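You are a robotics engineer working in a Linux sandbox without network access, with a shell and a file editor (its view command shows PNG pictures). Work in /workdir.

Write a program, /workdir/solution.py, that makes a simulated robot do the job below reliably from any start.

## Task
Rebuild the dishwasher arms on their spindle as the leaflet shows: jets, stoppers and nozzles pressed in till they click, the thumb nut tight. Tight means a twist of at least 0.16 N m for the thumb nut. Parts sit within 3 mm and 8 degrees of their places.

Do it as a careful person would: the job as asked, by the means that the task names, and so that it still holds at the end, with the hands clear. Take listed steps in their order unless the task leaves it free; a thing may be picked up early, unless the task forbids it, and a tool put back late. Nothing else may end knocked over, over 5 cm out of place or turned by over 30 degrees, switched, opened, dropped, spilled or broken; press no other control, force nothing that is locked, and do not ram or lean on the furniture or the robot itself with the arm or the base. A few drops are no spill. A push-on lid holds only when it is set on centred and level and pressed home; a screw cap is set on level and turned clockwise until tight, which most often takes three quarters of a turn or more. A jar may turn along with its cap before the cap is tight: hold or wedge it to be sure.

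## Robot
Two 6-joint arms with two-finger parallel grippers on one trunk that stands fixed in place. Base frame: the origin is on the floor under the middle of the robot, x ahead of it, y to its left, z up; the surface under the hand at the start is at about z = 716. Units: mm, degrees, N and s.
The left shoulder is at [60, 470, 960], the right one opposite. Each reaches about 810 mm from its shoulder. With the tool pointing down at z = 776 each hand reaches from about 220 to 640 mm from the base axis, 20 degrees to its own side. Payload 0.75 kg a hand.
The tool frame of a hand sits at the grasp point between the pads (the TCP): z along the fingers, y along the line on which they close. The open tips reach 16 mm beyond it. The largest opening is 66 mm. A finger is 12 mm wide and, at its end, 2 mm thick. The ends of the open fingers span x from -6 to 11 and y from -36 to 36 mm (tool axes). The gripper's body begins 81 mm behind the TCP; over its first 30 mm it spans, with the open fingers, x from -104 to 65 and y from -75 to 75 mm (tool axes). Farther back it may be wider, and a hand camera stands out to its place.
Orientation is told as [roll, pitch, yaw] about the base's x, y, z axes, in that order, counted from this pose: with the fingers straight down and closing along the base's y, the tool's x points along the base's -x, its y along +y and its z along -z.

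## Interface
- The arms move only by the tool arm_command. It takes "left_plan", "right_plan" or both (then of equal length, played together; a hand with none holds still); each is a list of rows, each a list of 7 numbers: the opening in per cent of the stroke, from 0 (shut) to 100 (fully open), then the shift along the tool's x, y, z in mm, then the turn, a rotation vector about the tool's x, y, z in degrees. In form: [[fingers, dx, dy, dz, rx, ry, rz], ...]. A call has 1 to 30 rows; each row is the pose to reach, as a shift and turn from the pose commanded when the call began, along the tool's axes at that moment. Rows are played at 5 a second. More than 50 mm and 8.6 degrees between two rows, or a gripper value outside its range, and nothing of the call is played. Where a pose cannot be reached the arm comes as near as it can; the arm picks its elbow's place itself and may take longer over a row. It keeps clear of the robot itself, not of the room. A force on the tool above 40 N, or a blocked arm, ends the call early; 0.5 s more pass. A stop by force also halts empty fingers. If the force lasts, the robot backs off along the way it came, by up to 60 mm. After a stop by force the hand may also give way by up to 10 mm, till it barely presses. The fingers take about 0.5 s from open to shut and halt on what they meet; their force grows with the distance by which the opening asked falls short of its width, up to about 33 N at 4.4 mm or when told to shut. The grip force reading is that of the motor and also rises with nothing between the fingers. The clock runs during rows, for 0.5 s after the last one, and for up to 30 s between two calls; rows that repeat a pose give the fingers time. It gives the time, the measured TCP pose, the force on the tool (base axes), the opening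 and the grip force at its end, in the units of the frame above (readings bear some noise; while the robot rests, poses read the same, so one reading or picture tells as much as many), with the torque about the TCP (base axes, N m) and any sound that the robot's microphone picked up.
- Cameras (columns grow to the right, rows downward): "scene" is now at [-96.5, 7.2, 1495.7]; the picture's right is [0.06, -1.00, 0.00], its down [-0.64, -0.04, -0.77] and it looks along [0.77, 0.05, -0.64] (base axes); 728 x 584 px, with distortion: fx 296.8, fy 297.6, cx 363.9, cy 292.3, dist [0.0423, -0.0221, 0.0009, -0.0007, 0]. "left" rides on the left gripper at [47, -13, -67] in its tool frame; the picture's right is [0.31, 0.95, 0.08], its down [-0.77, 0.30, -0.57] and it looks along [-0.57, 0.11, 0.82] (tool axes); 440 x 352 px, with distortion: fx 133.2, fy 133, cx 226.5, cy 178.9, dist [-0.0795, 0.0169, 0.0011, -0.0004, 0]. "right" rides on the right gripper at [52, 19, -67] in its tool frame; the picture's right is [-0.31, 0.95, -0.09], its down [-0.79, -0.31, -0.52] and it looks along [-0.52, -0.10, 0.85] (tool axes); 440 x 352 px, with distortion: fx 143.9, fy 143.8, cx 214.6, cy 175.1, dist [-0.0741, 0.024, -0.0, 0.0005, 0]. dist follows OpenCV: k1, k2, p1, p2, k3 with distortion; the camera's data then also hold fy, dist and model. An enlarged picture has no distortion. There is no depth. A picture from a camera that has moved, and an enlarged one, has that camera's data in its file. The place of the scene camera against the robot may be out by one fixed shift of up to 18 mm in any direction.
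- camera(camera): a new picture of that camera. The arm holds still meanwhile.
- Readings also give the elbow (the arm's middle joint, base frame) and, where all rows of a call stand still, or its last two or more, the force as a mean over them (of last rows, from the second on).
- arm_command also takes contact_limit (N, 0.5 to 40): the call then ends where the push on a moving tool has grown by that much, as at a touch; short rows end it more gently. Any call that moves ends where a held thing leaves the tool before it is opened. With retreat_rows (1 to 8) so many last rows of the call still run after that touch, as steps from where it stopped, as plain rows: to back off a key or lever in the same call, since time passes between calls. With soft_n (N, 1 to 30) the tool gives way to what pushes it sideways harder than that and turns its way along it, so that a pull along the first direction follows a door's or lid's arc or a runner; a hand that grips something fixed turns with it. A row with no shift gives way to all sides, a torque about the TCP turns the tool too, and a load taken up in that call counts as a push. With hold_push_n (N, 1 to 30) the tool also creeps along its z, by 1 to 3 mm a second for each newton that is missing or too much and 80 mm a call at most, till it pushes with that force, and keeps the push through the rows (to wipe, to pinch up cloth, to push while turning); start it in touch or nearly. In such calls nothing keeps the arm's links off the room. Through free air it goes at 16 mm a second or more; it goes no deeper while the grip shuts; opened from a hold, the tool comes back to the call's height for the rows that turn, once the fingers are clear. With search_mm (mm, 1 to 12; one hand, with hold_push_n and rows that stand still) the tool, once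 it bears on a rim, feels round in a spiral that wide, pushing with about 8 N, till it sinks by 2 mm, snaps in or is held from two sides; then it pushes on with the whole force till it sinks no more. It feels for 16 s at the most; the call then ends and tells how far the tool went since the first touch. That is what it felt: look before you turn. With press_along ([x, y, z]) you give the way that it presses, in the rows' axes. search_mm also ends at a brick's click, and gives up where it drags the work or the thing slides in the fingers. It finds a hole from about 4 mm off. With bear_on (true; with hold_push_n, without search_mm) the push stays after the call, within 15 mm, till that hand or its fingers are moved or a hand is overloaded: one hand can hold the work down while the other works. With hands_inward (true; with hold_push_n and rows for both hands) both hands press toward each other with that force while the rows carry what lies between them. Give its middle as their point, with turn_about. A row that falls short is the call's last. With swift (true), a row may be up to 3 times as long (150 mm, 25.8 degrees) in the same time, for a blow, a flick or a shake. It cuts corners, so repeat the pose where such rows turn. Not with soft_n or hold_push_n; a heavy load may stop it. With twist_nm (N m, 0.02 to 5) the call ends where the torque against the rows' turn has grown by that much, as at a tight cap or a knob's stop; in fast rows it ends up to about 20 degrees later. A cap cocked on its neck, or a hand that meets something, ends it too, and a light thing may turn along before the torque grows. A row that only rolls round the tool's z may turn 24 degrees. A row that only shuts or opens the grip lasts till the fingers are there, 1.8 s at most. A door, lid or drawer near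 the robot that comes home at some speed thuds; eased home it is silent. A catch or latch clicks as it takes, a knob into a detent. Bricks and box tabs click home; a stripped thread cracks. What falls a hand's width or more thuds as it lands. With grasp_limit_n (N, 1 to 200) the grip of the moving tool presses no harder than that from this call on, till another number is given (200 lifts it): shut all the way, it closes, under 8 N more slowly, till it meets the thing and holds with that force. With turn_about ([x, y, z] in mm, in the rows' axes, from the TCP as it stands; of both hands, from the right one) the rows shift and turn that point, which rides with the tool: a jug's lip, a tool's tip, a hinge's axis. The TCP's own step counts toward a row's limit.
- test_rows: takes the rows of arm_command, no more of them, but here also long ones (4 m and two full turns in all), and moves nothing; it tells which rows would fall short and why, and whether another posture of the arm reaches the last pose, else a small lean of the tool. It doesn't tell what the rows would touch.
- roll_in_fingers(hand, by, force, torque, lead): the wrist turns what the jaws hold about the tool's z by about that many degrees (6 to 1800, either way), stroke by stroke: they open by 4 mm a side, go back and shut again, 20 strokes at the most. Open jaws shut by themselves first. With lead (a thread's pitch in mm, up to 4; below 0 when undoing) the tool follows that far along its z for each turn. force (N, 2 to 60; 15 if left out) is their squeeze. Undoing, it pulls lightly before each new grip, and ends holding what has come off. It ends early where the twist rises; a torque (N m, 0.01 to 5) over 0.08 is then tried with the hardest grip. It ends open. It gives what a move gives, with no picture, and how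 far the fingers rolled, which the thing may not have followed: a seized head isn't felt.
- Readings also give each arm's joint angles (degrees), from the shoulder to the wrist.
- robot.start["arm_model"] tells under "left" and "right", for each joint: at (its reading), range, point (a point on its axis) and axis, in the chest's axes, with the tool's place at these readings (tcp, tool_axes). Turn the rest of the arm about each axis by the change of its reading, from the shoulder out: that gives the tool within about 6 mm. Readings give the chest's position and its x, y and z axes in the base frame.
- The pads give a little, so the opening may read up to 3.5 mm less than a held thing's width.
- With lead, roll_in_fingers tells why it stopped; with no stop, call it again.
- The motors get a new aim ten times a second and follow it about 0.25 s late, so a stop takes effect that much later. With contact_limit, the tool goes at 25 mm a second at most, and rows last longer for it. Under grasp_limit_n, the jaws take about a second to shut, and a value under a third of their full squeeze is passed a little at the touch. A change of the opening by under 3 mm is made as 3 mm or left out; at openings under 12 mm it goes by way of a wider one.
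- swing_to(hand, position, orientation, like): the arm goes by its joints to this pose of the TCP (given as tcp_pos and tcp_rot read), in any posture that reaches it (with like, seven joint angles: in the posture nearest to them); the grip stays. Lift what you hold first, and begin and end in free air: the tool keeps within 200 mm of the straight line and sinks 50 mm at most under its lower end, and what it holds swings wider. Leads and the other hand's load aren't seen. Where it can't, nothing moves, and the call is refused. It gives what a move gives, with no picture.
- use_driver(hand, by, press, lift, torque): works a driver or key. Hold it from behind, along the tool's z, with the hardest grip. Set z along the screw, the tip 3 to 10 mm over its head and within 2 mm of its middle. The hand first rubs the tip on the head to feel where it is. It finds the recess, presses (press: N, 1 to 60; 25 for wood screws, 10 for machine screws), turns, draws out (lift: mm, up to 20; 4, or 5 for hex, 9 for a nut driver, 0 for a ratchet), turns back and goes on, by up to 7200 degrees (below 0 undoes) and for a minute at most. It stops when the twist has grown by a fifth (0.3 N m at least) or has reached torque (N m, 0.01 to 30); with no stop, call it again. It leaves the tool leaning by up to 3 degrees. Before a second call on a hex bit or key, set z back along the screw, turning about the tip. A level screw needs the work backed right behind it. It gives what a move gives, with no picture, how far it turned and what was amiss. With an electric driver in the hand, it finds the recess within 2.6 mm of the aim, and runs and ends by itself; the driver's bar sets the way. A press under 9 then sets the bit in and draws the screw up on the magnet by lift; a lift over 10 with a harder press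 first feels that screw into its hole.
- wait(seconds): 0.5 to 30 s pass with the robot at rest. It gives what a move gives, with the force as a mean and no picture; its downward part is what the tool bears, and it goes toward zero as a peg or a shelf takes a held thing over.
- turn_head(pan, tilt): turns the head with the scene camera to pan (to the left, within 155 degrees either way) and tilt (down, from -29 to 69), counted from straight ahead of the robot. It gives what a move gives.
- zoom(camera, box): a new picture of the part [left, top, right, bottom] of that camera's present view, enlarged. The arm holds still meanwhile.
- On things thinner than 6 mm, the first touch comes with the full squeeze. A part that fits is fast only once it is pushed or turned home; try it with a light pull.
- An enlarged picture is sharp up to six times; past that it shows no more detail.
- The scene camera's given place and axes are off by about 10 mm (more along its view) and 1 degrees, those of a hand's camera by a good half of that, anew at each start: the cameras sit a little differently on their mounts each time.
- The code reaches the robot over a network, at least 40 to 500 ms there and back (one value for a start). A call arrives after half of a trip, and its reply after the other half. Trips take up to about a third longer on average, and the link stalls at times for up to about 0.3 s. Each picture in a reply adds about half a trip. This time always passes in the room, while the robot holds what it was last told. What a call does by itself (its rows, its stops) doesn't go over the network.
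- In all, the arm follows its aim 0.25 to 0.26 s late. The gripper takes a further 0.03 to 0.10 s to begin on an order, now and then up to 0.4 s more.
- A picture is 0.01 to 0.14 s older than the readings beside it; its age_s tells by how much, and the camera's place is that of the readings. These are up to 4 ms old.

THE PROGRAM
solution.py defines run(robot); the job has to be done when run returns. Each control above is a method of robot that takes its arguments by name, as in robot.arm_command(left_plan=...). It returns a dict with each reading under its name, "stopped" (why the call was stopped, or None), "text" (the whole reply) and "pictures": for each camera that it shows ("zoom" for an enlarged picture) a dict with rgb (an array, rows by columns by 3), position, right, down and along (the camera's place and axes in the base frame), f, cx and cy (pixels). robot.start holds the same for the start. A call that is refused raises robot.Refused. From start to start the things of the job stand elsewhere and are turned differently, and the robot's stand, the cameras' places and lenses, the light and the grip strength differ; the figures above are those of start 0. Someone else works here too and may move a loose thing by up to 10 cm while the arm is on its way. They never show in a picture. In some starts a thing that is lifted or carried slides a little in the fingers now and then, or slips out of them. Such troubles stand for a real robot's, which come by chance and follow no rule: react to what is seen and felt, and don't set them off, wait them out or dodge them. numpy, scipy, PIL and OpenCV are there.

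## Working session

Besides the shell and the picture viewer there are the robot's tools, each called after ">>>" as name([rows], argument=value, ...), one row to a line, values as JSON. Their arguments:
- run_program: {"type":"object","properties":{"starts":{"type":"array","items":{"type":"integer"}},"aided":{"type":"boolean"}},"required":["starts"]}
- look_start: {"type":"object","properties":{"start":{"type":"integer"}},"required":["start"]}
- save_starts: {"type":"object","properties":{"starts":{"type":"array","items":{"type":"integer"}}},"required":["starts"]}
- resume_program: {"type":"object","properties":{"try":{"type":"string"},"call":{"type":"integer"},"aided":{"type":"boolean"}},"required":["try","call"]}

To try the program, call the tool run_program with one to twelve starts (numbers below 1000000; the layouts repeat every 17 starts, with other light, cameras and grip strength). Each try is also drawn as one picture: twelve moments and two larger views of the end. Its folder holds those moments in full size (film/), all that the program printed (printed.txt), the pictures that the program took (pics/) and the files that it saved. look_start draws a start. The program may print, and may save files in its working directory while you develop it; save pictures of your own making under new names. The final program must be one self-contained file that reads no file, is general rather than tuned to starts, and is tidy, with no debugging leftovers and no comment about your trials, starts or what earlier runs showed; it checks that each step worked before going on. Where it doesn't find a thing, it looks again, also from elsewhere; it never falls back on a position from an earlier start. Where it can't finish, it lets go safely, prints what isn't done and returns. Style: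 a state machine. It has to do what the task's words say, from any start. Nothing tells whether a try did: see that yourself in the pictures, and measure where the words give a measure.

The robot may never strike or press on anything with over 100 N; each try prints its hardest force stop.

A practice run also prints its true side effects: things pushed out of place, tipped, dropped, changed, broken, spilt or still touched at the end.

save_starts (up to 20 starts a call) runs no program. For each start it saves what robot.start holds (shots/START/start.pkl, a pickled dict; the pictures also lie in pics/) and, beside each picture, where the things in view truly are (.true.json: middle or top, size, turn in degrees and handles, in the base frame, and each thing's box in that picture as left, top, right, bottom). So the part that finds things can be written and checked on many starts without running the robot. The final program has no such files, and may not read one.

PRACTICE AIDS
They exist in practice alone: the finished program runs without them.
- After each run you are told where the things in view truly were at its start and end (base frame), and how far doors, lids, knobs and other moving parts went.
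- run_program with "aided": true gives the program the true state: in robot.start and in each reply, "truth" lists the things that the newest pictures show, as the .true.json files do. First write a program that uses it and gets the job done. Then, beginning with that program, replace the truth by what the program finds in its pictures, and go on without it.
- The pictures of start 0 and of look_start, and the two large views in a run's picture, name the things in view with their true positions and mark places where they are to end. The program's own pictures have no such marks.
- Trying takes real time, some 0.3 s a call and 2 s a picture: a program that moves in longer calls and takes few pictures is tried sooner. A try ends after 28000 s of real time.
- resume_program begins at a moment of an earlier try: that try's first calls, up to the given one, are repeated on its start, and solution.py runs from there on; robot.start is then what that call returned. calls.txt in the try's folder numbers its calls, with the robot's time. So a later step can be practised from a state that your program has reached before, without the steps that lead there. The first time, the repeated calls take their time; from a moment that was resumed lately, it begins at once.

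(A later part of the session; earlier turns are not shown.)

```bash
cd /workdir && cat src/k_job.py
```

```text
# ---------------------------------------------------------------- the job

SHAFT_TOP, STUD_TOP = 105, 113
RELAY_COST = 4
ALIGNED, ASKEW = .7 * DEG, 20 * DEG     # how far the arms may be turned at the end, and before
TIPPING = {WASH_ARM: 2.5 * DEG, RINSE_ARM: 4.5 * DEG}     # on the spindle, under a push
LOOKOUTS = np.array(list(itertools.product((280, 460, 640), (-520, -330, -140, 50, 240), [0])))
MOST_TROUBLES, MOST_VISITS = 12, 45     # for one part

State = Enum('State', 'PREPARE CHOOSE CALIBRATE FETCH CLEAR_RACK SHIFT_RACK STEADY_RACK LEAVE_RACK RETURN_RACK PASS_ON THREAD INSERT PRESS '
                      'POKE ALIGN SCREW TIGHTEN RECOVER BACK_OFF FREE_HANDS SEARCH PEER INSPECT FINISH DONE')


class Job:
    """The state machine. Each state is a method that gives the next state; any trouble leads to RECOVER."""

    def __init__(self, robot):
        self.robot = robot
        self.bench = bench = Bench(robot)
        self.hands = self.puller, self.helper = Hand(bench, 'right'), Hand(bench, 'left')
        self.seats = [Seat(WASHER, bench.spindle, (0, 0, 35)),
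                      Seat(WASH_ARM, bench.spindle, (0, 0, 41)),
                      *[Seat(JET, bench.wash_arm, (x, 0, 10)) for x in JET_HOLES],
                      *[Seat(STOPPER, bench.wash_arm, (x, 0, 10)) for x in STOPPER_HOLES],
                      Seat(BUSH, bench.spindle, (0, 0, 67)),
                      Seat(RINSE_ARM, bench.spindle, (0, 0, 83)),
                      *[Seat(NOZZLE, bench.rinse_arm, (x, 0, 6)) for x in NOZZLE_HOLES],
                      Seat(NUT, bench.spindle, (0, 0, 103))]
        self.fitted = {}        # seat: thing
        self.tight = set()      # (rack, kind of plug) that don't part by themselves
        self.homes = {}         # rack that was shifted: its first pose, and the web between its stoppers' holes
        self.visits = Counter()     # of each state, since the last part was fitted
        self.twists = []
        self.seat = self.thing = self.origin = self.plan = self.failed = self.trouble = None
        self.state = State.PREPARE

    def run(self):
        while self.state is not State.DONE:
            self.visits[self.state] += 1
            try:
                self.state = getattr(self, self.state.name.lower())()
            except (Trouble, self.robot.Refused) as trouble:
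                self.failed, self.trouble, self.state = self.state, str(trouble), State.RECOVER
            if self.visits[self.state] > MOST_VISITS:
                self.state = State.FINISH

    def open_seats(self):
        """The empty seats of the leaflet's present step."""
        seats = [seat for seat in self.seats if seat not in self.fitted]
        return [seat for seat in seats if seat.kind is seats[0].kind]

    def loose(self, kind):
        return [thing for thing in self.bench.all_of(kind) if thing not in self.fitted.values()]

    def idle(self):
        return [hand for hand in self.hands if not hand.anchor]

    def prepare(self):
        for hand in self.hands:
            hand.swing(hand.home)
        self.bench.aim_head()
        self.bench.survey()
        return State.CALIBRATE

    def calibrate(self):
        """Has each hand learn its errors from a few looks at the nearest rack."""
        spots, relief = [rack.pose()[:3, 3] for rack in self.bench.all_of(RACK)], Relief(self.bench)
        for hand in self.hands if spots else ():
            spot = min(spots, key=lambda spot: length(spot - hand.shoulder()))
            hand.doubt()
            for height, lean, swing, hand.opening in (130, 10, 0, 60), (100, 0, 0, 50), (70, 20, 35, 35), (60, 0, -35, 45):
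                pose = pinching(spot + UP * height, hand.outward(spot) + swing * DEG, lean * DEG)
                pose = shifted(pose, turn(UP * hand.outward(spot))[:, 0] * (60 - height))
                if relief.crowding(pose, gripper_skin(STROKE)) == 0:
                    travel(hand, pose)
                    view = hand.view()
                    view.absorb(list(hand.fingers.values()))
                    view.lock_on(self.bench.known())
            park(hand)
        return State.CHOOSE

    def choose(self):
        """Picks the next seat in the leaflet's order, a part for it and a way to get it there."""
        seats = self.open_seats()
        kind = seats[0].kind if seats else None
        if any(thing.doubtful for thing in self.bench.known()):
            return State.INSPECT
        if self.homes and kind not in PLUGS and self.visits[State.RETURN_RACK] < 3:
            return State.RETURN_RACK
        if kind in (NUT, None):
            for hand in self.hands:
                park(hand)
            self.bench.check_arms()
        loose = self.loose(kind)
        stuck = [thing for thing in loose if (thing.parent, kind) in self.tight]
        skewed = self.skewed(ALIGNED if kind in (NUT, None) else ASKEW) and self.visits[State.ALIGN] < 12
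        if self.helper.anchor and (skewed or not stuck):
            return State.LEAVE_RACK
        if skewed:
            return State.ALIGN
        if not seats:
            return State.FINISH
        if not loose or not self.bench.spindle.found:
            self.trouble = f'no {(SPINDLE if loose else kind).name} is in sight'
            return State.PEER if self.visits[State.SEARCH] else State.FREE_HANDS
        for self.seat, self.thing in itertools.product(seats, loose):
            if self.thing.parent is self.seat.holder and abs(self.thing.local[0, 3] - self.seat.place[0]) < 5:
                return State.POKE if self.seat.holder.kind in ARMS else State.TIGHTEN if kind is NUT else self.tick_off()
        self.seat = min(seats, key=lambda seat: apply(seat.holder.pose(), seat.place)[1])
        self.thing = min(stuck or loose, key=lambda thing: thing.pose()[1, 3])
        if stuck and not self.helper.anchor:
            return State.CLEAR_RACK
        self.plan_carry()
        return State.FETCH

    def plan_carry(self):
        """Plans to take the part to its seat or, where that is awkward, to a spot from which it is easy."""
        kind, relief = self.thing.kind, Relief(self.bench, self.thing)
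        self.origin = start = self.thing.pose()
        hands, spot = self.idle(), frame(relief.free_spot(*(hand.shoulder() for hand in self.hands)))
        goals, fitting = spun(kind, self.seat.holder.pose() @ frame(self.seat.place)), axial_grips if kind is NUT else grips
        if start[2, 2] < .9:
            self.plan, self.seat = righting(hands, kind, start, spot[:3, 3], relief), None
        else:
            self.plan = best_plan(hands, kind, start, fitting(kind, start), goals, relief)
        log('PLAN', kind.name, self.seat.place if self.seat else (0, 0), round(self.plan.cost, 1), self.plan.hand and (self.plan.hand.name, round(lean_of(start @ self.plan.hold) / DEG)))
        if self.seat and self.plan.cost > RELAY_COST and kind not in ARMS:
            first = best_plan(hands, kind, start, grips(kind, start), spun(kind, spot), relief)
            second = best_plan(self.hands, kind, spot, fitting(kind, spot), goals, relief)
            if first.cost + second.cost + RELAY_COST < self.plan.cost:
                self.plan, self.seat = first, None
                log('RELAY', round(first.cost, 1), round(second.cost, 1), first.hand.name, round(lean_of(start @ first.hold) / DEG), spot[:2, 3])
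        if not self.plan.hand:
            raise Trouble(f'there is no way to grip the {kind.name}')

    def delivery(self):
        if not self.seat:
            return State.PASS_ON
        return State.SCREW if self.seat.kind is NUT else State.THREAD if self.seat.holder is self.bench.spindle else State.INSERT

    def fetch(self):
        """Picks the part up. A plug that brings its rack along is set down again."""
        hand, thing, rack, seat = self.plan.hand, self.thing, self.thing.parent, self.thing.local
        park(hand.other())
        pick(hand, thing, self.plan.hold)
        if rack:
            if self.helper.anchor:
                self.helper.move(self.helper.pose(), push=20)
            if not (creeps_free if self.helper.anchor else comes_free)(hand, rack, seat):
                self.tight.add((rack, thing.kind))
                self.set_rack_down(hand, rack, seat)
                return State.CHOOSE
            rack.level(spread(1, 0, 0, 1))
        rise(hand, 25)
        return self.delivery()

    def set_rack_down(self, hand, rack, seat):
        plug = hand.held
        pose = plug.pose() @ inverse(seat)
        rack.put(None, flat(*pose[:2, 3], 0, yaw_of(pose)), spread(4, 0, 0, 4))
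        hand.reset_trim()
        sink(hand, rack.pose() @ seat, 4)
        insist(release(hand, rack, seat, spread(.5, 1, 1)))

    def plugs_in(self, rack, kind):
        return [thing for thing in self.bench.all_of(kind) if thing.parent is rack]

    def clear_rack(self):
        """Stands the light nozzles aside before their rack is worked on, lest they be shaken out."""
        rack = self.thing.parent
        for nozzle in self.plugs_in(rack, NOZZLE) * ((rack, NOZZLE) not in self.tight):
            relief, start = Relief(self.bench, nozzle), nozzle.pose()
            spot = relief.free_spot(min(SIDINGS, key=lambda siding: length(siding - start[:3, 3])))
            self.plan = best_plan(self.hands, NOZZLE, start, grips(NOZZLE, start), spun(NOZZLE, frame(spot)), relief)
            log('RES clear', round(self.plan.cost, 1), spot)
            if self.plan.hand:
                self.thing, self.seat = nozzle, None
                return State.FETCH
        return State.STEADY_RACK

    def steady_rack(self):
        """Has one hand keep a rack down by a stopper, so that the other can draw the tight plugs."""
        rack, helper = self.thing.parent, self.helper
        relief = Relief(self.bench, rack)
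        if station_cost(self.puller, helper, rack, rack.pose(), self.plugs_in(rack, self.thing.kind), relief) == np.inf:
            return State.SHIFT_RACK
        _, anchor, hold = steadying(helper, rack, rack.pose(), relief)
        park(self.puller)
        grasp(helper, anchor, hold)
        helper.anchor = anchor
        helper.move(helper.pose(), push=20)
        rack.unsettle(2)
        sight(helper, rack)
        return State.CHOOSE

    def shift_rack(self):
        """Takes a rack by a tight plug to where both hands get at it."""
        plug, rack, seat = self.thing, self.thing.parent, self.thing.local
        relief, around = Relief(self.bench, rack), Relief(self.bench, plug)
        choices = [(weakness, [grip]) for weakness, alike in grips(plug.kind, plug.pose()) for grip in alike]
        plans = (best_plan(self.hands, plug.kind, plug.pose(), choices, [station @ seat], around)
                 for station in stations(self.puller, self.helper, rack, self.plugs_in(rack, plug.kind), relief))
        plan = next((plan for plan in plans if plan.hand), None)
        if not plan:
            raise Trouble('there is no room to work on the rack')
        web = np.mean([stopper.local[:3, 3] for stopper in self.plugs_in(rack, STOPPER)], 0) * AHEAD
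        self.homes.setdefault(rack, (rack.pose(), web))
        park(plan.hand.other())
        pick(plan.hand, plug, plan.hold)
        way = ways(rack.pose(), plan.goal @ inverse(seat), relief)[0]
        rise(plan.hand, 4)
        slide(plan.hand, way, seat @ inverse(plug.offset()), 5)
        self.set_rack_down(plan.hand, rack, seat)
        return State.CHOOSE

    def leave_rack(self):
        park(self.puller)
        let_go(self.helper)
        rise(self.helper, 25)
        park(self.helper)
        return State.CHOOSE

    def pass_on(self):
        """Sets the part down on a free spot."""
        hand, thing = self.plan.hand, self.thing
        with suppress(Lost):
            bring(hand, lambda: self.plan.goal, 0)
        sink(hand, self.plan.goal, 2)
        place = thing.kind.resting(LEVEL @ thing.kind.spot(thing.pose()), self.plan.goal[:3, :3])
        insist(release(hand, None, place, spread(2, 0, 0, 4)))
        return State.CHOOSE

    def seated(self):
        """The part's pose on its holder when it is in its seat."""
        return flat(*self.seat.place, yaw_of(inverse(self.seat.holder.pose()) @ self.plan.goal))

    def tick_off(self):
        self.fitted[self.seat] = self.thing
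        self.visits.clear()
        return State.CHOOSE

    def thread(self):
        """Lowers the part over the spindle."""
        hand, spindle, local = self.plan.hand, self.seat.holder, self.seated()
        bring(hand, lambda: spindle.pose() @ local, STUD_TOP - 3 - local[2, 3])
        centre(hand, lambda: spindle.pose() @ local, SHAFT_TOP + 2.3 - local[2, 3])
        rub_in(hand, spindle.pose() @ local, SHAFT_TOP - local[2, 3])
        if sink(hand, spindle.pose() @ local, 8) > 3:
            raise Trouble(f'the {self.thing.kind.name} is stuck on the spindle')
        insist(release(hand, spindle, local, spread(.5, .5, .3, 3)))
        return self.tick_off()

    def tipping(self):
        """How the arm gives way on the spindle when the seat is pushed down."""
        return turn(LEFT * np.sign(self.seat.place[0]) * TIPPING[self.seat.holder.kind])

    def tilted(self):
        """The plug's pose in its seat, leaning as the arm will."""
        return self.seat.holder.pose() @ frame(self.seat.place, self.tipping() @ self.seated()[:3, :3])

    def insert(self):
        """Sets the plug into its hole."""
        bring(self.plan.hand, self.tilted, STEM, self.seat.holder)
        centre(self.plan.hand, self.tilted, STEM)
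        return State.PRESS

    def push_home(self, target, point):
        """Pushes the plug ever harder with a point of the tool, till it clicks. Gives how far it stands out."""
        hand, plug, arm = self.plan.hand, self.thing, self.seat.holder
        level, across, out = arm.offset(), arm.pose()[:3, 1], STEM
        arm.put(arm.parent, level @ frame(axes=self.tipping()), spread(.5, 1, 1, 2))
        hand.heard = ''
        for pushes in (4, 5, 8, 12), (16, 20, 24, 28, 31):
            for push in itertools.takewhile(lambda _: not hand.heard, pushes):
                target = shifted(target, UP * (apply(hand.pose(), point) - apply(target, point)))
                hand.lower(target, point, np.outer(across, across) / 2, push=push)
            arm.loosen(spread(0, 0, .7, 1))
            plug.loosen(spread(.3, 1.5, 1))
            sight(hand)
            out = clearance(plug, arm, frame(self.seat.place))
            log('   push', push, hand.force, apply(inverse(arm.pose() @ frame(self.seat.place)), plug.pose()[:3, 3]).round(1), (arm.pose()[2, :2] / DEG).round(1), (plug.pose()[2, :2] / DEG).round(1))
            if hand.heard or out > STEM - 2:
                break
        arm.level(spread(.3, .2, .3, 2))
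        log('RES pressed', push, round(out, 1), hand.heard)
        return 0 if hand.heard else out

    def press(self):
        """Pushes the held plug home. One that is in its hole but doesn't click is left for the fingertips."""
        hand, plug = self.plan.hand, self.thing
        out = self.push_home(self.tilted() @ inverse(plug.offset()), plug.offset()[:3, 3])
        if out > STEM - 2:
            raise Trouble(f'the {plug.kind.name} does not enter its hole')
        release(hand, self.seat.holder, shifted(self.seated(), UP * max(out, 0)), spread(.3, .5, .5))
        return self.tick_off() if hand.heard else State.POKE

    def poke(self):
        """Pushes a plug that stands in its hole home with the shut fingers."""
        plug = self.thing
        holds = [pinching(UP * plug.kind.height, bearing, lean * DEG) @ frame(PINCH - TIP)
                 for bearing in BEARINGS for lean in (10, 20, 30, 40)]
        _, hand, hold, _ = self.plan = easiest(self.idle(), [plug.pose()], holds, 0, Relief(self.bench, plug))
        park(hand.other())
        hand.opening = 0
        approach(hand, lambda: plug.pose() @ hold, TIP, plug)
        out = self.push_home(plug.pose() @ hold, TIP)
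        rise(hand, 40)
        sight(hand, plug)
        if out > 1:
            raise Trouble(f'the {plug.kind.name} does not click')
        return self.tick_off()

    def screw(self):
        """Sets the nut on its stud and starts it on the thread, which a light pull proves."""
        hand, nut, spindle = self.plan.hand, self.thing, self.seat.holder
        yaw = yaw_of(wound_back(hand, self.plan.goal @ inverse(nut.offset())) @ nut.offset())

        def on_stud():
            return flat(*apply(spindle.pose(), UP * STUD_TOP), yaw)

        bring(hand, on_stud, 3)
        centre(hand, on_stud, 4)
        sink(hand, on_stud(), 2)
        with suppress(Halted):
            twirl(hand, self.twists, push=4)
        rise(hand, 10)
        nut.unsettle(3)
        sight(hand, nut)
        log('RES nut pulled', round(nut.pose()[2, 3], 1), hand.force)
        if nut.pose()[2, 3] > STUD_TOP + 4:
            raise Trouble('the thumb nut does not take the thread')
        release(hand, spindle, frame(UP * STUD_TOP), spread(.5, 2, 1))
        return State.TIGHTEN

    def tighten(self):
        """Gives the nut another stroke, or as much of one as makes it tight."""
        hand, nut, spindle = self.plan.hand, self.thing, self.seat.holder
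        height = nut.offset()[2, 3]
        pick(hand, nut, inverse(nut.pose()) @ wound_back(hand, axial_grip(NUT, shifted(nut.pose(), UP), 0)))
        twist = twirl(hand, self.twists, push=3 * (height > STUD_TOP - 2))
        release(hand, spindle, frame(UP * (height - PITCH * HALF_STROKE / np.pi)), spread(.5, 1, 1))
        log('RES nut at', nut.offset()[:3, 3])
        if twist < TIGHT or nut.offset()[2, 3] > SHAFT_TOP + 2.5:
            return State.TIGHTEN
        return self.tick_off()

    def return_rack(self):
        """Slides an emptied rack back toward where it stood, with the fingers in the stoppers' holes."""
        rack, (home, web) = next(iter(self.homes.items()))
        holds = [pinching(web + UP * pinch_height(RACK.grip[0], lean * DEG), bearing, lean * DEG)
                 for bearing in (0, np.pi) for lean in (0, 15)]
        hand, hold, way = homeward(self.hands, rack.pose(), home, holds, Relief(self.bench, rack))
        park(hand.other())
        pick(hand, rack, hold)
        slide(hand, way, inverse(rack.offset()), 0)
        insist(release(hand, None, flat(*rack.pose()[:2, 3], 0, yaw_of(rack.pose())), spread(3, 0, 0, 3)))
        miss = gap(rack.pose(), home)
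        log('RES rack back', (miss / MM_AND_DEGREES).round(1))
        if length(miss[:3]) < 33 and length(miss[3:]) < 12 * DEG:
            del self.homes[rack]
        return State.CHOOSE

    def skewed(self, limit):
        """The spray arms that are turned from the spindle's plate by more than the limit, and how far."""
        arms = [arm for arm in (self.bench.wash_arm, self.bench.rinse_arm) if arm in self.fitted.values()]
        skews = {arm: wrapped(yaw_of(arm.offset()), np.pi) for arm in arms}
        return {arm: skew for arm, skew in skews.items() if abs(skew) > limit}

    def align(self):
        """Sweeps an arm's end toward its place and shuts the fingers there, which brings it to their middle."""
        arm, skew = max(self.skewed(0).items(), key=lambda item: abs(item[1]))
        log('RES skew', arm.kind.name, round(skew / DEG, 1))
        end, half, top = arm.kind.solids[0].high
        play, sweep = (np.clip(skew, -most, most) for most in ((STROKE / 2 - half - 5) / end, 25 * DEG))
        grips_on_ends = [pinching((side * (end - 7), 0, top - 5), bearing, lean * DEG)
                         for side in (-1, 1) for bearing in (0, np.pi) for lean in (0, 25)]
        choices = [(0, [arm.pose() @ flat(0, 0, 0, -play) @ grip]) for grip in grips_on_ends]
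        start, relief = arm.pose(), Relief(self.bench, arm)
        _, hand, hold, _ = best_plan(self.hands, arm.kind, start, choices, [start @ flat(0, 0, 0, play - sweep)], relief)
        if not hand:
            raise Trouble(f'the {arm.kind.name} cannot be turned')
        park(hand.other())
        surround(hand, arm, hold, STROKE, start[2, 3] + top)
        start = arm.pose()
        for angle in np.linspace(0, play - sweep, int(np.ceil(abs(play - sweep) / (3 * DEG))) + 1)[1:]:
            hand.lower(start @ flat(0, 0, 0, angle) @ hold, PINCH, .6, by_wrist=False)
        hand.shut(hard=False)
        hand.open_to(STROKE)
        arm.put(arm.parent, arm.offset() @ flat(0, 0, 0, -sweep), spread(.3, .2, .3, 3))
        rise(hand, 40)
        insist(sight(hand, arm))
        return State.CHOOSE

    def recover(self):
        """Takes stock after a step has failed."""
        reply = self.robot.wait(seconds=1)
        for hand in self.hands:
            hand.read(reply)
            hand.goal = hand.chain.angles(hand.aim)
        for arm in self.bench.wash_arm, self.bench.rinse_arm:
            if arm.parent is self.bench.spindle:
                arm.level(spread(.3, .2, .3, 4))
        carrying = any(hand.grips() for hand in self.hands)
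        if carrying and self.failed in (State.THREAD, State.INSERT, State.PRESS, State.SCREW):
            return State.BACK_OFF
        return State.FREE_HANDS

    def back_off(self):
        """Lifts the part clear to try again. Every third time, or if it doesn't show, it is set down for a new grip."""
        hand, thing, kind = self.plan.hand, self.thing, self.thing.kind
        clear = STUD_TOP if self.seat.holder is self.bench.spindle else self.seat.holder.pose()[2, 3] + 20
        rise(hand, max(clear - thing.pose()[2, 3], 0) + 20)
        thing.unsettle(3)
        if sight(hand, thing) or self.visits[State.BACK_OFF] % 3 == 0:
            self.seat = None
        relief = Relief(self.bench, thing)
        spot = relief.free_spot(*(hand.shoulder() for hand in self.hands))
        places = [self.origin] if kind in ARMS else [frame(spot), kind.resting(spot + UP * 3, thing.pose()[:3, :3])]
        for self.seat, place in [(self.seat, self.plan.goal)] * bool(self.seat) + [(None, place) for place in places]:
            with suppress(Trouble):
                self.plan = easiest([hand], spun(kind, place), [inverse(thing.offset())], kind.width + SPARE_OPENING, relief)
                return self.delivery()
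        raise Trouble(f'the {kind.name} sits askew in the fingers')

    def free_hands(self):
        """Sets down what is held, right where it is, and takes the hands out of the way."""
        for hand in sorted(self.hands, key=lambda hand: bool(hand.anchor)):
            thing = hand.held
            if thing:
                if hand.grips():
                    hand.reset_trim()
                    with suppress(Trouble):
                        sink(hand, shifted(thing.pose(), -UP * thing.pose()[2, 3]), 2)
                thing.forget()
            if not hand.opening:
                let_go(hand)
            park(hand)
        return State.SEARCH if self.visits[State.RECOVER] < MOST_TROUBLES else State.FINISH

    def search(self):
        self.bench.survey(self.open_seats())
        return State.CHOOSE if self.visits[State.SEARCH] % 3 else State.CALIBRATE

    def peer(self):
        """Looks for what is missing with a hand's camera, each time farther from where it was last."""
        last = next(thing for thing in self.bench.things if not thing.found).pose()[:3, 3]
        spots, count = sorted(LOOKOUTS, key=lambda spot: length(spot - last)), self.visits[State.PEER] - 1
        view = peer_at(self.hands, spots[count % len(spots)], 130, (0, 20, 40) if count < len(spots) else (25, 40))
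        self.bench.find([view], self.open_seats())
        return State.CHOOSE

    def inspect(self):
        """Makes sure how a fallen part lies, with a hand's camera and the scene camera together."""
        bench = self.bench
        thing = next(thing for thing in bench.known() if thing.doubtful)
        thing.doubtful, spot = False, thing.kind.spot(thing.pose())
        far = bench.view_of(spot + thing.kind.corners)
        views = [far] * int(far.absorb([thing]).get(thing, 0) >= MATCH)
        thing.found = False
        views.append(peer_at(self.hands, spot, 70, (0, 20, 40)))
        thing = bench.choose(bench.ways_to_lie(thing.kind, [spot]), views, FAIR_MATCH)
        log('RES inspected', thing and (thing.kind.name, thing.pose()[:3, 3], thing.pose()[:3, 2]))
        return State.CHOOSE

    def finish(self):
        """Takes the hands clear and tells what is left to do."""
        for hand in self.hands:
            with suppress(Trouble, self.robot.Refused):
                park(hand)
        undone = [f'{count} x {name} not fitted' for name, count in
                  Counter(seat.kind.name for seat in self.seats if seat not in self.fitted).items()]
        undone += ['a rack is not back in its place'] * len(self.homes)
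        print(f'Not done: {", ".join(undone)}. Last trouble: {self.trouble}.' if undone else 'The spray arms are rebuilt.')
        return State.DONE


def run(robot):
    Job(robot).run()
```

```bash
cd /workdir && dev/build.sh dev && cat src/a_geom.py src/b_solids.py src/c_kit.py src/d_belief.py
```

```text
2252 solution.py
import itertools
from collections import Counter, namedtuple
from contextlib import suppress
from enum import Enum

import cv2
import numpy as np
from scipy import ndimage
from scipy.spatial import ConvexHull
from scipy.spatial.transform import Rotation

# ---------------------------------------------------------------- geometry

DEG = np.pi / 180
AHEAD, LEFT, UP = np.eye(3)
FINGERS_DOWN = np.diag([-1.0, 1.0, -1.0])


def turn(vector):
    """Rotation matrix of a rotation vector."""
    return cv2.Rodrigues(np.asarray(vector, float))[0]


def turn_vector(matrix):
    return Rotation.from_matrix(matrix).as_rotvec()


def frame(origin=(0, 0, 0), axes=None):
    pose = np.eye(4)
    pose[:3, 3] = origin
    if axes is not None:
        pose[:3, :3] = axes
    return pose


def flat(x, y, z=0.0, yaw=0.0):
    """Pose of an upright thing."""
    return frame((x, y, z), turn(UP * yaw))


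def inverse(pose):
    return frame(-pose[:3, :3].T @ pose[:3, 3], pose[:3, :3].T)


def apply(pose, points):
    return np.asarray(points, float) @ pose[:3, :3].T + pose[:3, 3]


def nudged(pose, step):
    """The pose shifted by step[:3] and turned by step[3:] about its own origin."""
    return frame(pose[:3, 3] + step[:3], turn(step[3:]) @ pose[:3, :3])


def shifted(pose, shift):
    return frame(pose[:3, 3] + shift, pose[:3, :3])


def gap(pose, other):
    """The step that nudges other onto pose."""
    return np.r_[pose[:3, 3] - other[:3, 3], turn_vector(pose[:3, :3] @ other[:3, :3].T)]


def heading(vector):
    return np.arctan2(vector[1], vector[0])


def yaw_of(pose):
    return heading(pose[:3, 0])


def lean_of(pose):
    """How far the fingers of a tool point from straight down."""
    return np.arccos(np.clip(-pose[2, 2], -1, 1))


def wrapped(angle, period=2 * np.pi):
    return (angle + period / 2) % period - period / 2


def length(vector):
    return float(np.linalg.norm(vector))


def unit(vectors):
    return vectors / np.maximum(np.linalg.norm(vectors, axis=-1, keepdims=True), 1e-9)


# ---------------------------------------------------------------- solids and their outlines

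# For each paint, the mix of red, green, blue and warmth that is higher inside an outline than outside.
BRIGHT, BLACK, BLUE, RED, YELLOW, NAVY, BRASS = range(7)
PAINT_MIX = np.array([[.5, 0, .5, 0], [.2, -1.3, -.1, 0], [-.8, 0, .6, 0], [.6, -.8, 0, 0], [.8, 0, -.8, 0],
                      [-.3, -1, 1, 0], [0, 0, 0, 1]], np.float32)


def ring(radius, spacing):
    """Outward and tangent directions round a level circle."""
    count = int(np.clip(2 * np.pi * radius / spacing, 12, 72))
    angles = (np.arange(count) + .5) * 2 * np.pi / count
    outward = np.c_[np.cos(angles), np.sin(angles), np.zeros(count)]
    return outward, np.cross(UP, outward)


def slab_span(start, rays, low, high):
    """Where rays enter and leave the range low..high of one coordinate."""
    rays = np.where(np.abs(rays) < 1e-9, 1e-9, rays)
    first, second = (low - start) / rays, (high - start) / rays
    return np.minimum(first, second), np.maximum(first, second)


class Solid:
    """A convex piece of a thing, in the thing's frame."""
    paint, bevels, corners = BLACK, (0.0, 0.0), None

    def outline(self, eye, spacing):
        """The edges to look for from the eye: runs of points, tangents and outward directions."""
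        return []

    def hides(self, eye, rays, grow):
        """Where rays from the eye enter and leave the solid, grown by so much."""
        return np.ones(len(rays)), np.zeros(len(rays))


class Block(Solid):
    """A centred box, seen by the rim of its top."""

    def __init__(self, paint, long, wide, bottom, top):
        self.paint = paint
        self.low, self.high = np.array([-long / 2, -wide / 2, bottom]), np.array([long / 2, wide / 2, top])
        self.corners = np.array(list(itertools.product(*zip(self.low, self.high))))

    def outline(self, eye, spacing):
        parts = []
        for axis, side in itertools.product((0, 1), (-1, 1)):
            along, outward = np.eye(3)[axis], side * np.eye(3)[1 - axis]
            half = self.high[axis] - 1.5
            steps = np.linspace(-half, half, int(np.clip(2 * half / spacing, 3, 130)))
            points = outward * self.high[1 - axis] + UP * self.high[2] + steps[:, None] * along
            parts.append((points, np.tile(along, (len(steps), 1)), np.tile(outward, (len(steps), 1))))
        return parts

    def hides(self, eye, rays, grow):
        spans = [slab_span(eye[i], rays[:, i], self.low[i] - grow, self.high[i] + grow) for i in range(3)]
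        return np.max([s[0] for s in spans], 0), np.min([s[1] for s in spans], 0)


class Slab(Block):
    """A painted box, seen by its silhouette."""

    def outline(self, eye, spacing):
        return [(points - UP * (self.high - self.low) * ((eye - points[0]) @ outward[0] > 0), tangents, outward)
                for points, tangents, outward in super().outline(eye, spacing)]


class Post(Solid):
    """An upright cylinder that only hides what is behind it."""

    def __init__(self, paint, diameter, bottom, top, x=0.0, y=0.0):
        self.paint, self.radius, self.bottom, self.top = paint, diameter / 2, bottom, top
        self.centre = np.array([x, y, 0.0])
        self.corners = np.vstack([self.centre + ring(self.radius, 5)[0] * self.radius + UP * z for z in (bottom, top)])

    def hides(self, eye, rays, grow):
        offset = (eye - self.centre)[:2]
        a = (rays[:, :2] ** 2).sum(1) + 1e-9
        b = rays[:, :2] @ offset
        square = b * b - a * (offset @ offset - (self.radius + grow) ** 2)
        root = np.where(square > 0, np.sqrt(np.abs(square)), -1.0)
        enter, leave = slab_span(eye[2], rays[:, 2], self.bottom - grow, self.top + grow)
        return np.maximum(enter, (-b - root) / a), np.minimum(leave, (-b + root) / a)


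class Disc(Post):
    """A cylinder with mirroring sides, seen by the rim of its top."""

    def outline(self, eye, spacing):
        outward, tangents = ring(self.radius, spacing)
        return [(self.centre + outward * self.radius + UP * self.top, tangents, outward)]


class Drum(Post):
    """A painted cylinder with bevelled ends, seen by its silhouette."""

    def __init__(self, paint, diameter, bottom, top, bevels=(0.0, 0.0)):
        super().__init__(paint, diameter, bottom, top)
        self.bevels = bevels

    def outline(self, eye, spacing):
        outward, tangents = ring(self.radius, spacing)
        (lower, upper), r = self.bevels, self.radius
        corners = [(r - lower, self.bottom), (r, self.bottom + lower), (r, self.top - upper), (r - upper, self.top)]
        faces = [(0, -1), (1, -1), (1, 0), (1, 1), (0, 1)]
        parts = []
        for (radius, z), before, after in zip(corners, faces, faces[1:]):
            points = outward * radius + UP * z
            normals = [outward * side + UP * rise for side, rise in (before, after)]
            facing = [((eye - points) * normal).sum(1) > 0 for normal in normals]
            edge = facing[0] != facing[1]
            parts.append((points[edge], tangents[edge], unit(normals[0] + normals[1])[edge]))
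        away = length(eye[:2])
        if away > 1.5 * r:
            low, high = self.bottom + lower, self.top - upper
            count = int(np.clip((high - low) * away / length(eye) / spacing, 1, 12))
            heights = low + (np.arange(count) + .5) / count * (high - low)
            for side in (-1, 1):
                normal = turn(UP * (heading(eye) + side * np.arccos(r / away)))[:, 0]
                parts.append((normal * r + heights[:, None] * UP, np.tile(UP, (count, 1)), np.tile(normal, (count, 1))))
        return parts


class Step(Drum):
    """One of two drums of a piece: where it shows against its mate, there is no edge."""
    mate = None

    def outline(self, eye, spacing):
        return [tuple(column[np.greater(*self.mate.hides(eye, run[0] - eye, .3))] for column in run)
                for run in super().outline(eye, spacing)]


class Hole(Solid):
    """The mouth of a bore in a top face."""

    def __init__(self, paint, diameter, z, x=0.0):
        self.paint, self.radius, self.centre = paint, diameter / 2, np.array([x, 0.0, z])

    def outline(self, eye, spacing):
        if eye[2] <= self.centre[2]:
            return []
        outward, tangents = ring(self.radius, spacing)
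        return [(self.centre + outward * self.radius, tangents, -outward)]


class Hull(Solid):
    """The hull of rectangles, each given as its z, its span in x and its span in y."""

    def __init__(self, sections, side=1):
        self.side = side
        self.corners = np.array([(x, side * y, z) for z, xs, ys in sections for x in xs for y in ys], float)
        self.planes = ConvexHull(self.corners).equations

    def hides(self, eye, rays, grow):
        speed = rays @ self.planes[:, :3].T + 1e-9
        cross = (grow - self.planes @ np.r_[eye, 1]) / speed
        return np.where(speed < 0, cross, -np.inf).max(1), np.where(speed > 0, cross, np.inf).min(1)


class Blade(Hull):
    """The tapered end of a finger, seen by three of its edges."""

    def outline(self, eye, spacing):
        edges = [((7.46, 1.87, 16), (.202, .44, -1), (1, 1, 0), 2, 30)]
        if self.side * eye[1] < -6:
            edges += [((-2.46, -.07, 16), (-.354, .098, -1), (-1, 0, 0), 2, 40),
                      ((2.5, -.07, 16), (.5, 0, 0), (0, 0, 1), -7, 7)]
        mirror = np.array([1, self.side, 1])
        parts = []
        for origin, along, outward, first, last in edges:
            points = origin + np.arange(first, last + .1, 2)[:, None] * along
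            parts.append(tuple(np.broadcast_to(v, points.shape) * mirror for v in (points, along, outward)))
        return parts


# ---------------------------------------------------------------- the kit and the gripper (mm)

class Kind:
    """A sort of thing, with its origin in the middle of its foot.

    It is gripped between the heights grip, where it is width across, and comes to rest at one of the tilts.
    """

    def __init__(self, name, solids, width=0.0, grip=(0, 0), tilts=(0,), weight=0.0):
        self.name, self.solids, self.width, self.grip, self.tilts, self.weight = name, solids, width, grip, tilts, weight
        self.paint = solids[0].paint
        self.bodies = [solid for solid in solids if solid.corners is not None]
        self.corners = np.vstack([solid.corners for solid in self.bodies])
        self.height = self.corners[:, 2].max()

    def across(self, hold):
        """Its size between the fingers of a tool that has this pose on it."""
        return self.height if abs(hold[2, 1]) > .7 else self.width

    def resting(self, spot, axes):
        """The pose with these axes in which it rests on a spot."""
        return frame(spot - np.r_[axes[:2, 2] * self.height / 2, (self.corners @ axes[2]).min()], axes)

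    def spot(self, pose):
        """The spot on which it rests at a pose."""
        return pose[:3, 3] - self.resting(np.zeros(3), pose[:3, :3])[:3, 3]

    def ways_to_rest(self, spot):
        in_a_hole = [frame(spot - UP * STEM)] * int(self in PLUGS and spot[2] > STEM)
        return in_a_hole + [self.resting(spot, turn(UP * yaw * DEG) @ turn(LEFT * tilt * DEG))
                            for tilt in self.tilts for yaw in range(0, 360, 30 if tilt % 180 else 360)]


STEM = 10


def plug_kind(name, paint, width, stem_width, *bore):
    head, stem = Step(paint, width, STEM, 22, (0, 1.5)), Step(paint, stem_width, 0, STEM, (1, 0))
    head.mate, stem.mate = stem, head
    return Kind(name, [head, stem, *bore], width, (STEM + 3, 22), (0, 90, 180) if bore else (0, 68, 90, 180))


def mirrored(*places):
    return [side * place for place in places for side in (-1, 1)]


JET_HOLES, STOPPER_HOLES, NOZZLE_HOLES = mirrored(55, 95, 135), mirrored(174), mirrored(75, 140)
RACK_SEATS = [(x, y, 16 - STEM) for x in (-45, 0, 45) for y in mirrored(22)]

SPINDLE = Kind('spindle', [Slab(NAVY, 109.5, 69.5, .3, 7.7), Disc(BRIGHT, 39.2, 7.6, 35), Post(BRIGHT, 13, 35, 105),
                           Disc(BRIGHT, 5.8, 35, 112.6)]
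               + [Disc(BRIGHT, 8.9, 7.6, 12.4, x, y) for x in mirrored(43) for y in mirrored(24)])
WASH_ARM = Kind('wash arm', [Block(BRIGHT, 379.7, 33.7, 0, 20), Disc(BRIGHT, 47.1, 0, 25.8), Hole(BRIGHT, 13.5, 25.8)]
                + [Hole(BRIGHT, 11.85, 20, x) for x in JET_HOLES] + [Hole(BRIGHT, 17.5, 20, x) for x in STOPPER_HOLES],
                48, (0, 26), weight=4.5)
RINSE_ARM = Kind('rinse arm', [Block(BRIGHT, 309.7, 19.7, 0, 16), Disc(BRIGHT, 35.4, 0, 19.9), Hole(BRIGHT, 13.4, 19.9)]
                 + [Hole(BRIGHT, 9.15, 16, x) for x in NOZZLE_HOLES], 36, (0, 20), weight=2)
RACK = Kind('rack', [Block(BRIGHT, 126, 80, 0, 16)], 28, (9, 16), weight=1.5)    # gripped between the stoppers' holes
JET = plug_kind('jet', BLUE, 18, 10, Hole(BRIGHT, 7, 22))
STOPPER = plug_kind('stopper', BLACK, 23, 16)
NOZZLE = plug_kind('nozzle', RED, 15, 8, Hole(BRIGHT, 4.2, 22))
WASHER = Kind('thrust washer', [Drum(YELLOW, 34, 0, 6, (.6, .6)), Hole(YELLOW, 13.3, 6)], 34, (0, 6), (0, 25, 60, 90))
BUSH = Kind('spacer bush', [Drum(BLACK, 24, 0, 16, (.5, .5)), Hole(BRIGHT, 13.3, 16)], 24, (2, 16), (0, 90))
NUT = Kind('thumb nut', [Drum(BRASS, 31.1, .6, 15.3, (.3, 1))], 31, (4, 16), (0, 90))
ARMS, PLUGS = (WASH_ARM, RINSE_ARM), (JET, STOPPER, NOZZLE)
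LOOK_ALIKE = (JET,), (NOZZLE,), (STOPPER, BUSH), (WASHER, NUT)

Seat = namedtuple('Seat', 'kind holder place')

BLADE = [(16.5, (-3, 8), (-.3, 2.3)), (-30, (-19, 17), (4, 22.5)), (-56, (-28, 15), (6.5, 30))]
KNUCKLE = [(-27, (0, 17), (4, 20)), (-35, (0, 22), (4.5, 21)), (-45, (0, 23), (5.5, 24)), (-58, (-20, 20), (7, 30))]
CARRIAGE = [(-50, (-26, 27), (6, 30)), (-76, (-21, 21), (7, 30))]
RAIL = [(-76, (-21, 21), (-77, 77)), (-98, (-38, 32), (-77, 77)), (-112, (-38, 32), (-77, 77))]
HAND_CAMERA = [(-67, (42, 62), (-30, 30)), (-82, (20, 70), (-30, 30)), (-96, (20, 62), (-30, 30))]
BRACKET = [(-93, (-104, -92), (-25, 25)), (-118, (-114, -40), (-25, 25)), (-140, (-80, -40), (-25, 25))]
DECK = np.array([(x, y, 845) for x in (0, 185) for y in mirrored(700)])    # the top that the arms stand on, in the base frame
FINGERS = {side: Kind('finger', [Blade(BLADE, side), Hull(KNUCKLE, side)]) for side in (-1, 1)}


# ---------------------------------------------------------------- what is believed

MM_AND_DEGREES = np.array([1, 1, 1, DEG, DEG, DEG])


def spread(level=0.0, height=0.0, tilt=0.0, yaw=0.0):
    """Standard deviations of a pose, in mm and degrees."""
    return np.array([level, level, height, tilt, tilt, yaw], float)


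class Belief:
    """Mean and covariance of all that is uncertain: the robot's errors and the places of things."""

    def __init__(self):
        self.mean, self.cov = np.zeros(0), np.zeros((0, 0))

    def add(self, deviations):
        span = slice(len(self.mean), len(self.mean) + len(deviations))
        self.mean, self.cov = np.pad(self.mean, (0, len(deviations))), np.pad(self.cov, (0, len(deviations)))
        self.loosen(span, deviations)
        return span

    def loosen(self, span, deviations, keep=1.0):
        self.mean[span] *= keep
        self.cov[span] *= keep
        self.cov[:, span] *= keep
        self.cov[span, span] += np.diag(np.square(deviations))

    def root(self):
        """A matrix that turns unit noise into noise with this covariance."""
        values, vectors = np.linalg.eigh(self.cov)
        return vectors[:, values > 1e-9] * np.sqrt(values[values > 1e-9])


def twists(origins, axes):
    """Columns of speed at the bench's origin and of turn, for a degree about each axis."""
    return np.c_[np.cross(origins, axes), axes].T * DEG


class Link:
    """A frame that rides on a parent (None is the bench top), at an uncertain offset."""

    def __init__(self, belief, parent=None, local=frame(), deviations=spread()):
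        self.belief, self.parent, self.local = belief, parent, local
        self.span = belief.add(deviations)

    def put(self, parent, local, deviations):
        self.parent, self.local = parent, local
        self.belief.loosen(self.span, deviations, keep=0)

    def hang_on(self, parent):
        """Lets the frame ride on another parent, from where it is now."""
        pose, motion = self.pose(), self.motion()
        self.parent, self.local = parent, inverse(parent.pose()) @ pose if parent else pose
        self.belief.mean[self.span] = 0
        riding, change = self.motion(), np.eye(len(self.belief.mean))
        change[self.span] += np.linalg.solve(riding[:, self.span], motion - riding)
        self.belief.cov = change @ self.belief.cov @ change.T

    def level(self, deviations):
        """Takes the frame to lie level again: on the bench top, or at the height where it was put on its parent."""
        offset = self.offset()
        self.put(self.parent, flat(*offset[:2, 3], self.local[2, 3] if self.parent else 0, yaw_of(offset)), deviations)

    def rides_on(self, link):
        return self is link or bool(self.parent) and self.parent.rides_on(link)

    def loosen(self, deviations):
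        self.belief.loosen(self.span, deviations)

    def step(self):
        return self.belief.mean[self.span] * MM_AND_DEGREES

    def offset(self):
        return nudged(self.local, self.step())

    def pose(self):
        return self.parent.pose() @ self.offset() if self.parent else self.offset()

    def motion(self):
        """The frame's twist for a unit change in each entry of the belief."""
        if self.parent:
            motion, axes = self.parent.motion(), self.parent.pose()[:3, :3]
        else:
            motion, axes = np.zeros((6, len(self.belief.mean))), np.eye(3)
        motion[:, self.span] = np.c_[np.r_[axes, np.zeros((3, 3))], twists(self.pose()[:3, 3], axes.T)]
        return motion


class Thing(Link):
    def __init__(self, belief, kind, parent=None):
        super().__init__(belief, parent)
        self.kind, self.found, self.doubtful = kind, False, False

    def forget(self):
        self.hang_on(None)
        self.found = False

    def in_hand(self):
        return bool(self.parent) and not isinstance(self.parent, Thing)

    def credit(self):
        """What the fingers feel need not show as well as what has to be found."""
        return .2 * (self.in_hand() and self.kind.width > 0)

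    def unsettle(self, much=1.0):
        """Allows for the thing to have moved in the ways that its support leaves open."""
        if not self.parent:
            self.loosen(much * spread(1, 0, 0, .6))
        elif self.in_hand():
            self.loosen(much * spread(.3, .3, .8, .8))
        elif self.parent.kind is SPINDLE:
            self.loosen(much * spread(.05, .05, .1, .6))
        else:
            self.loosen(much * spread(.05, .2, .4))
            self.parent.unsettle(much)
```

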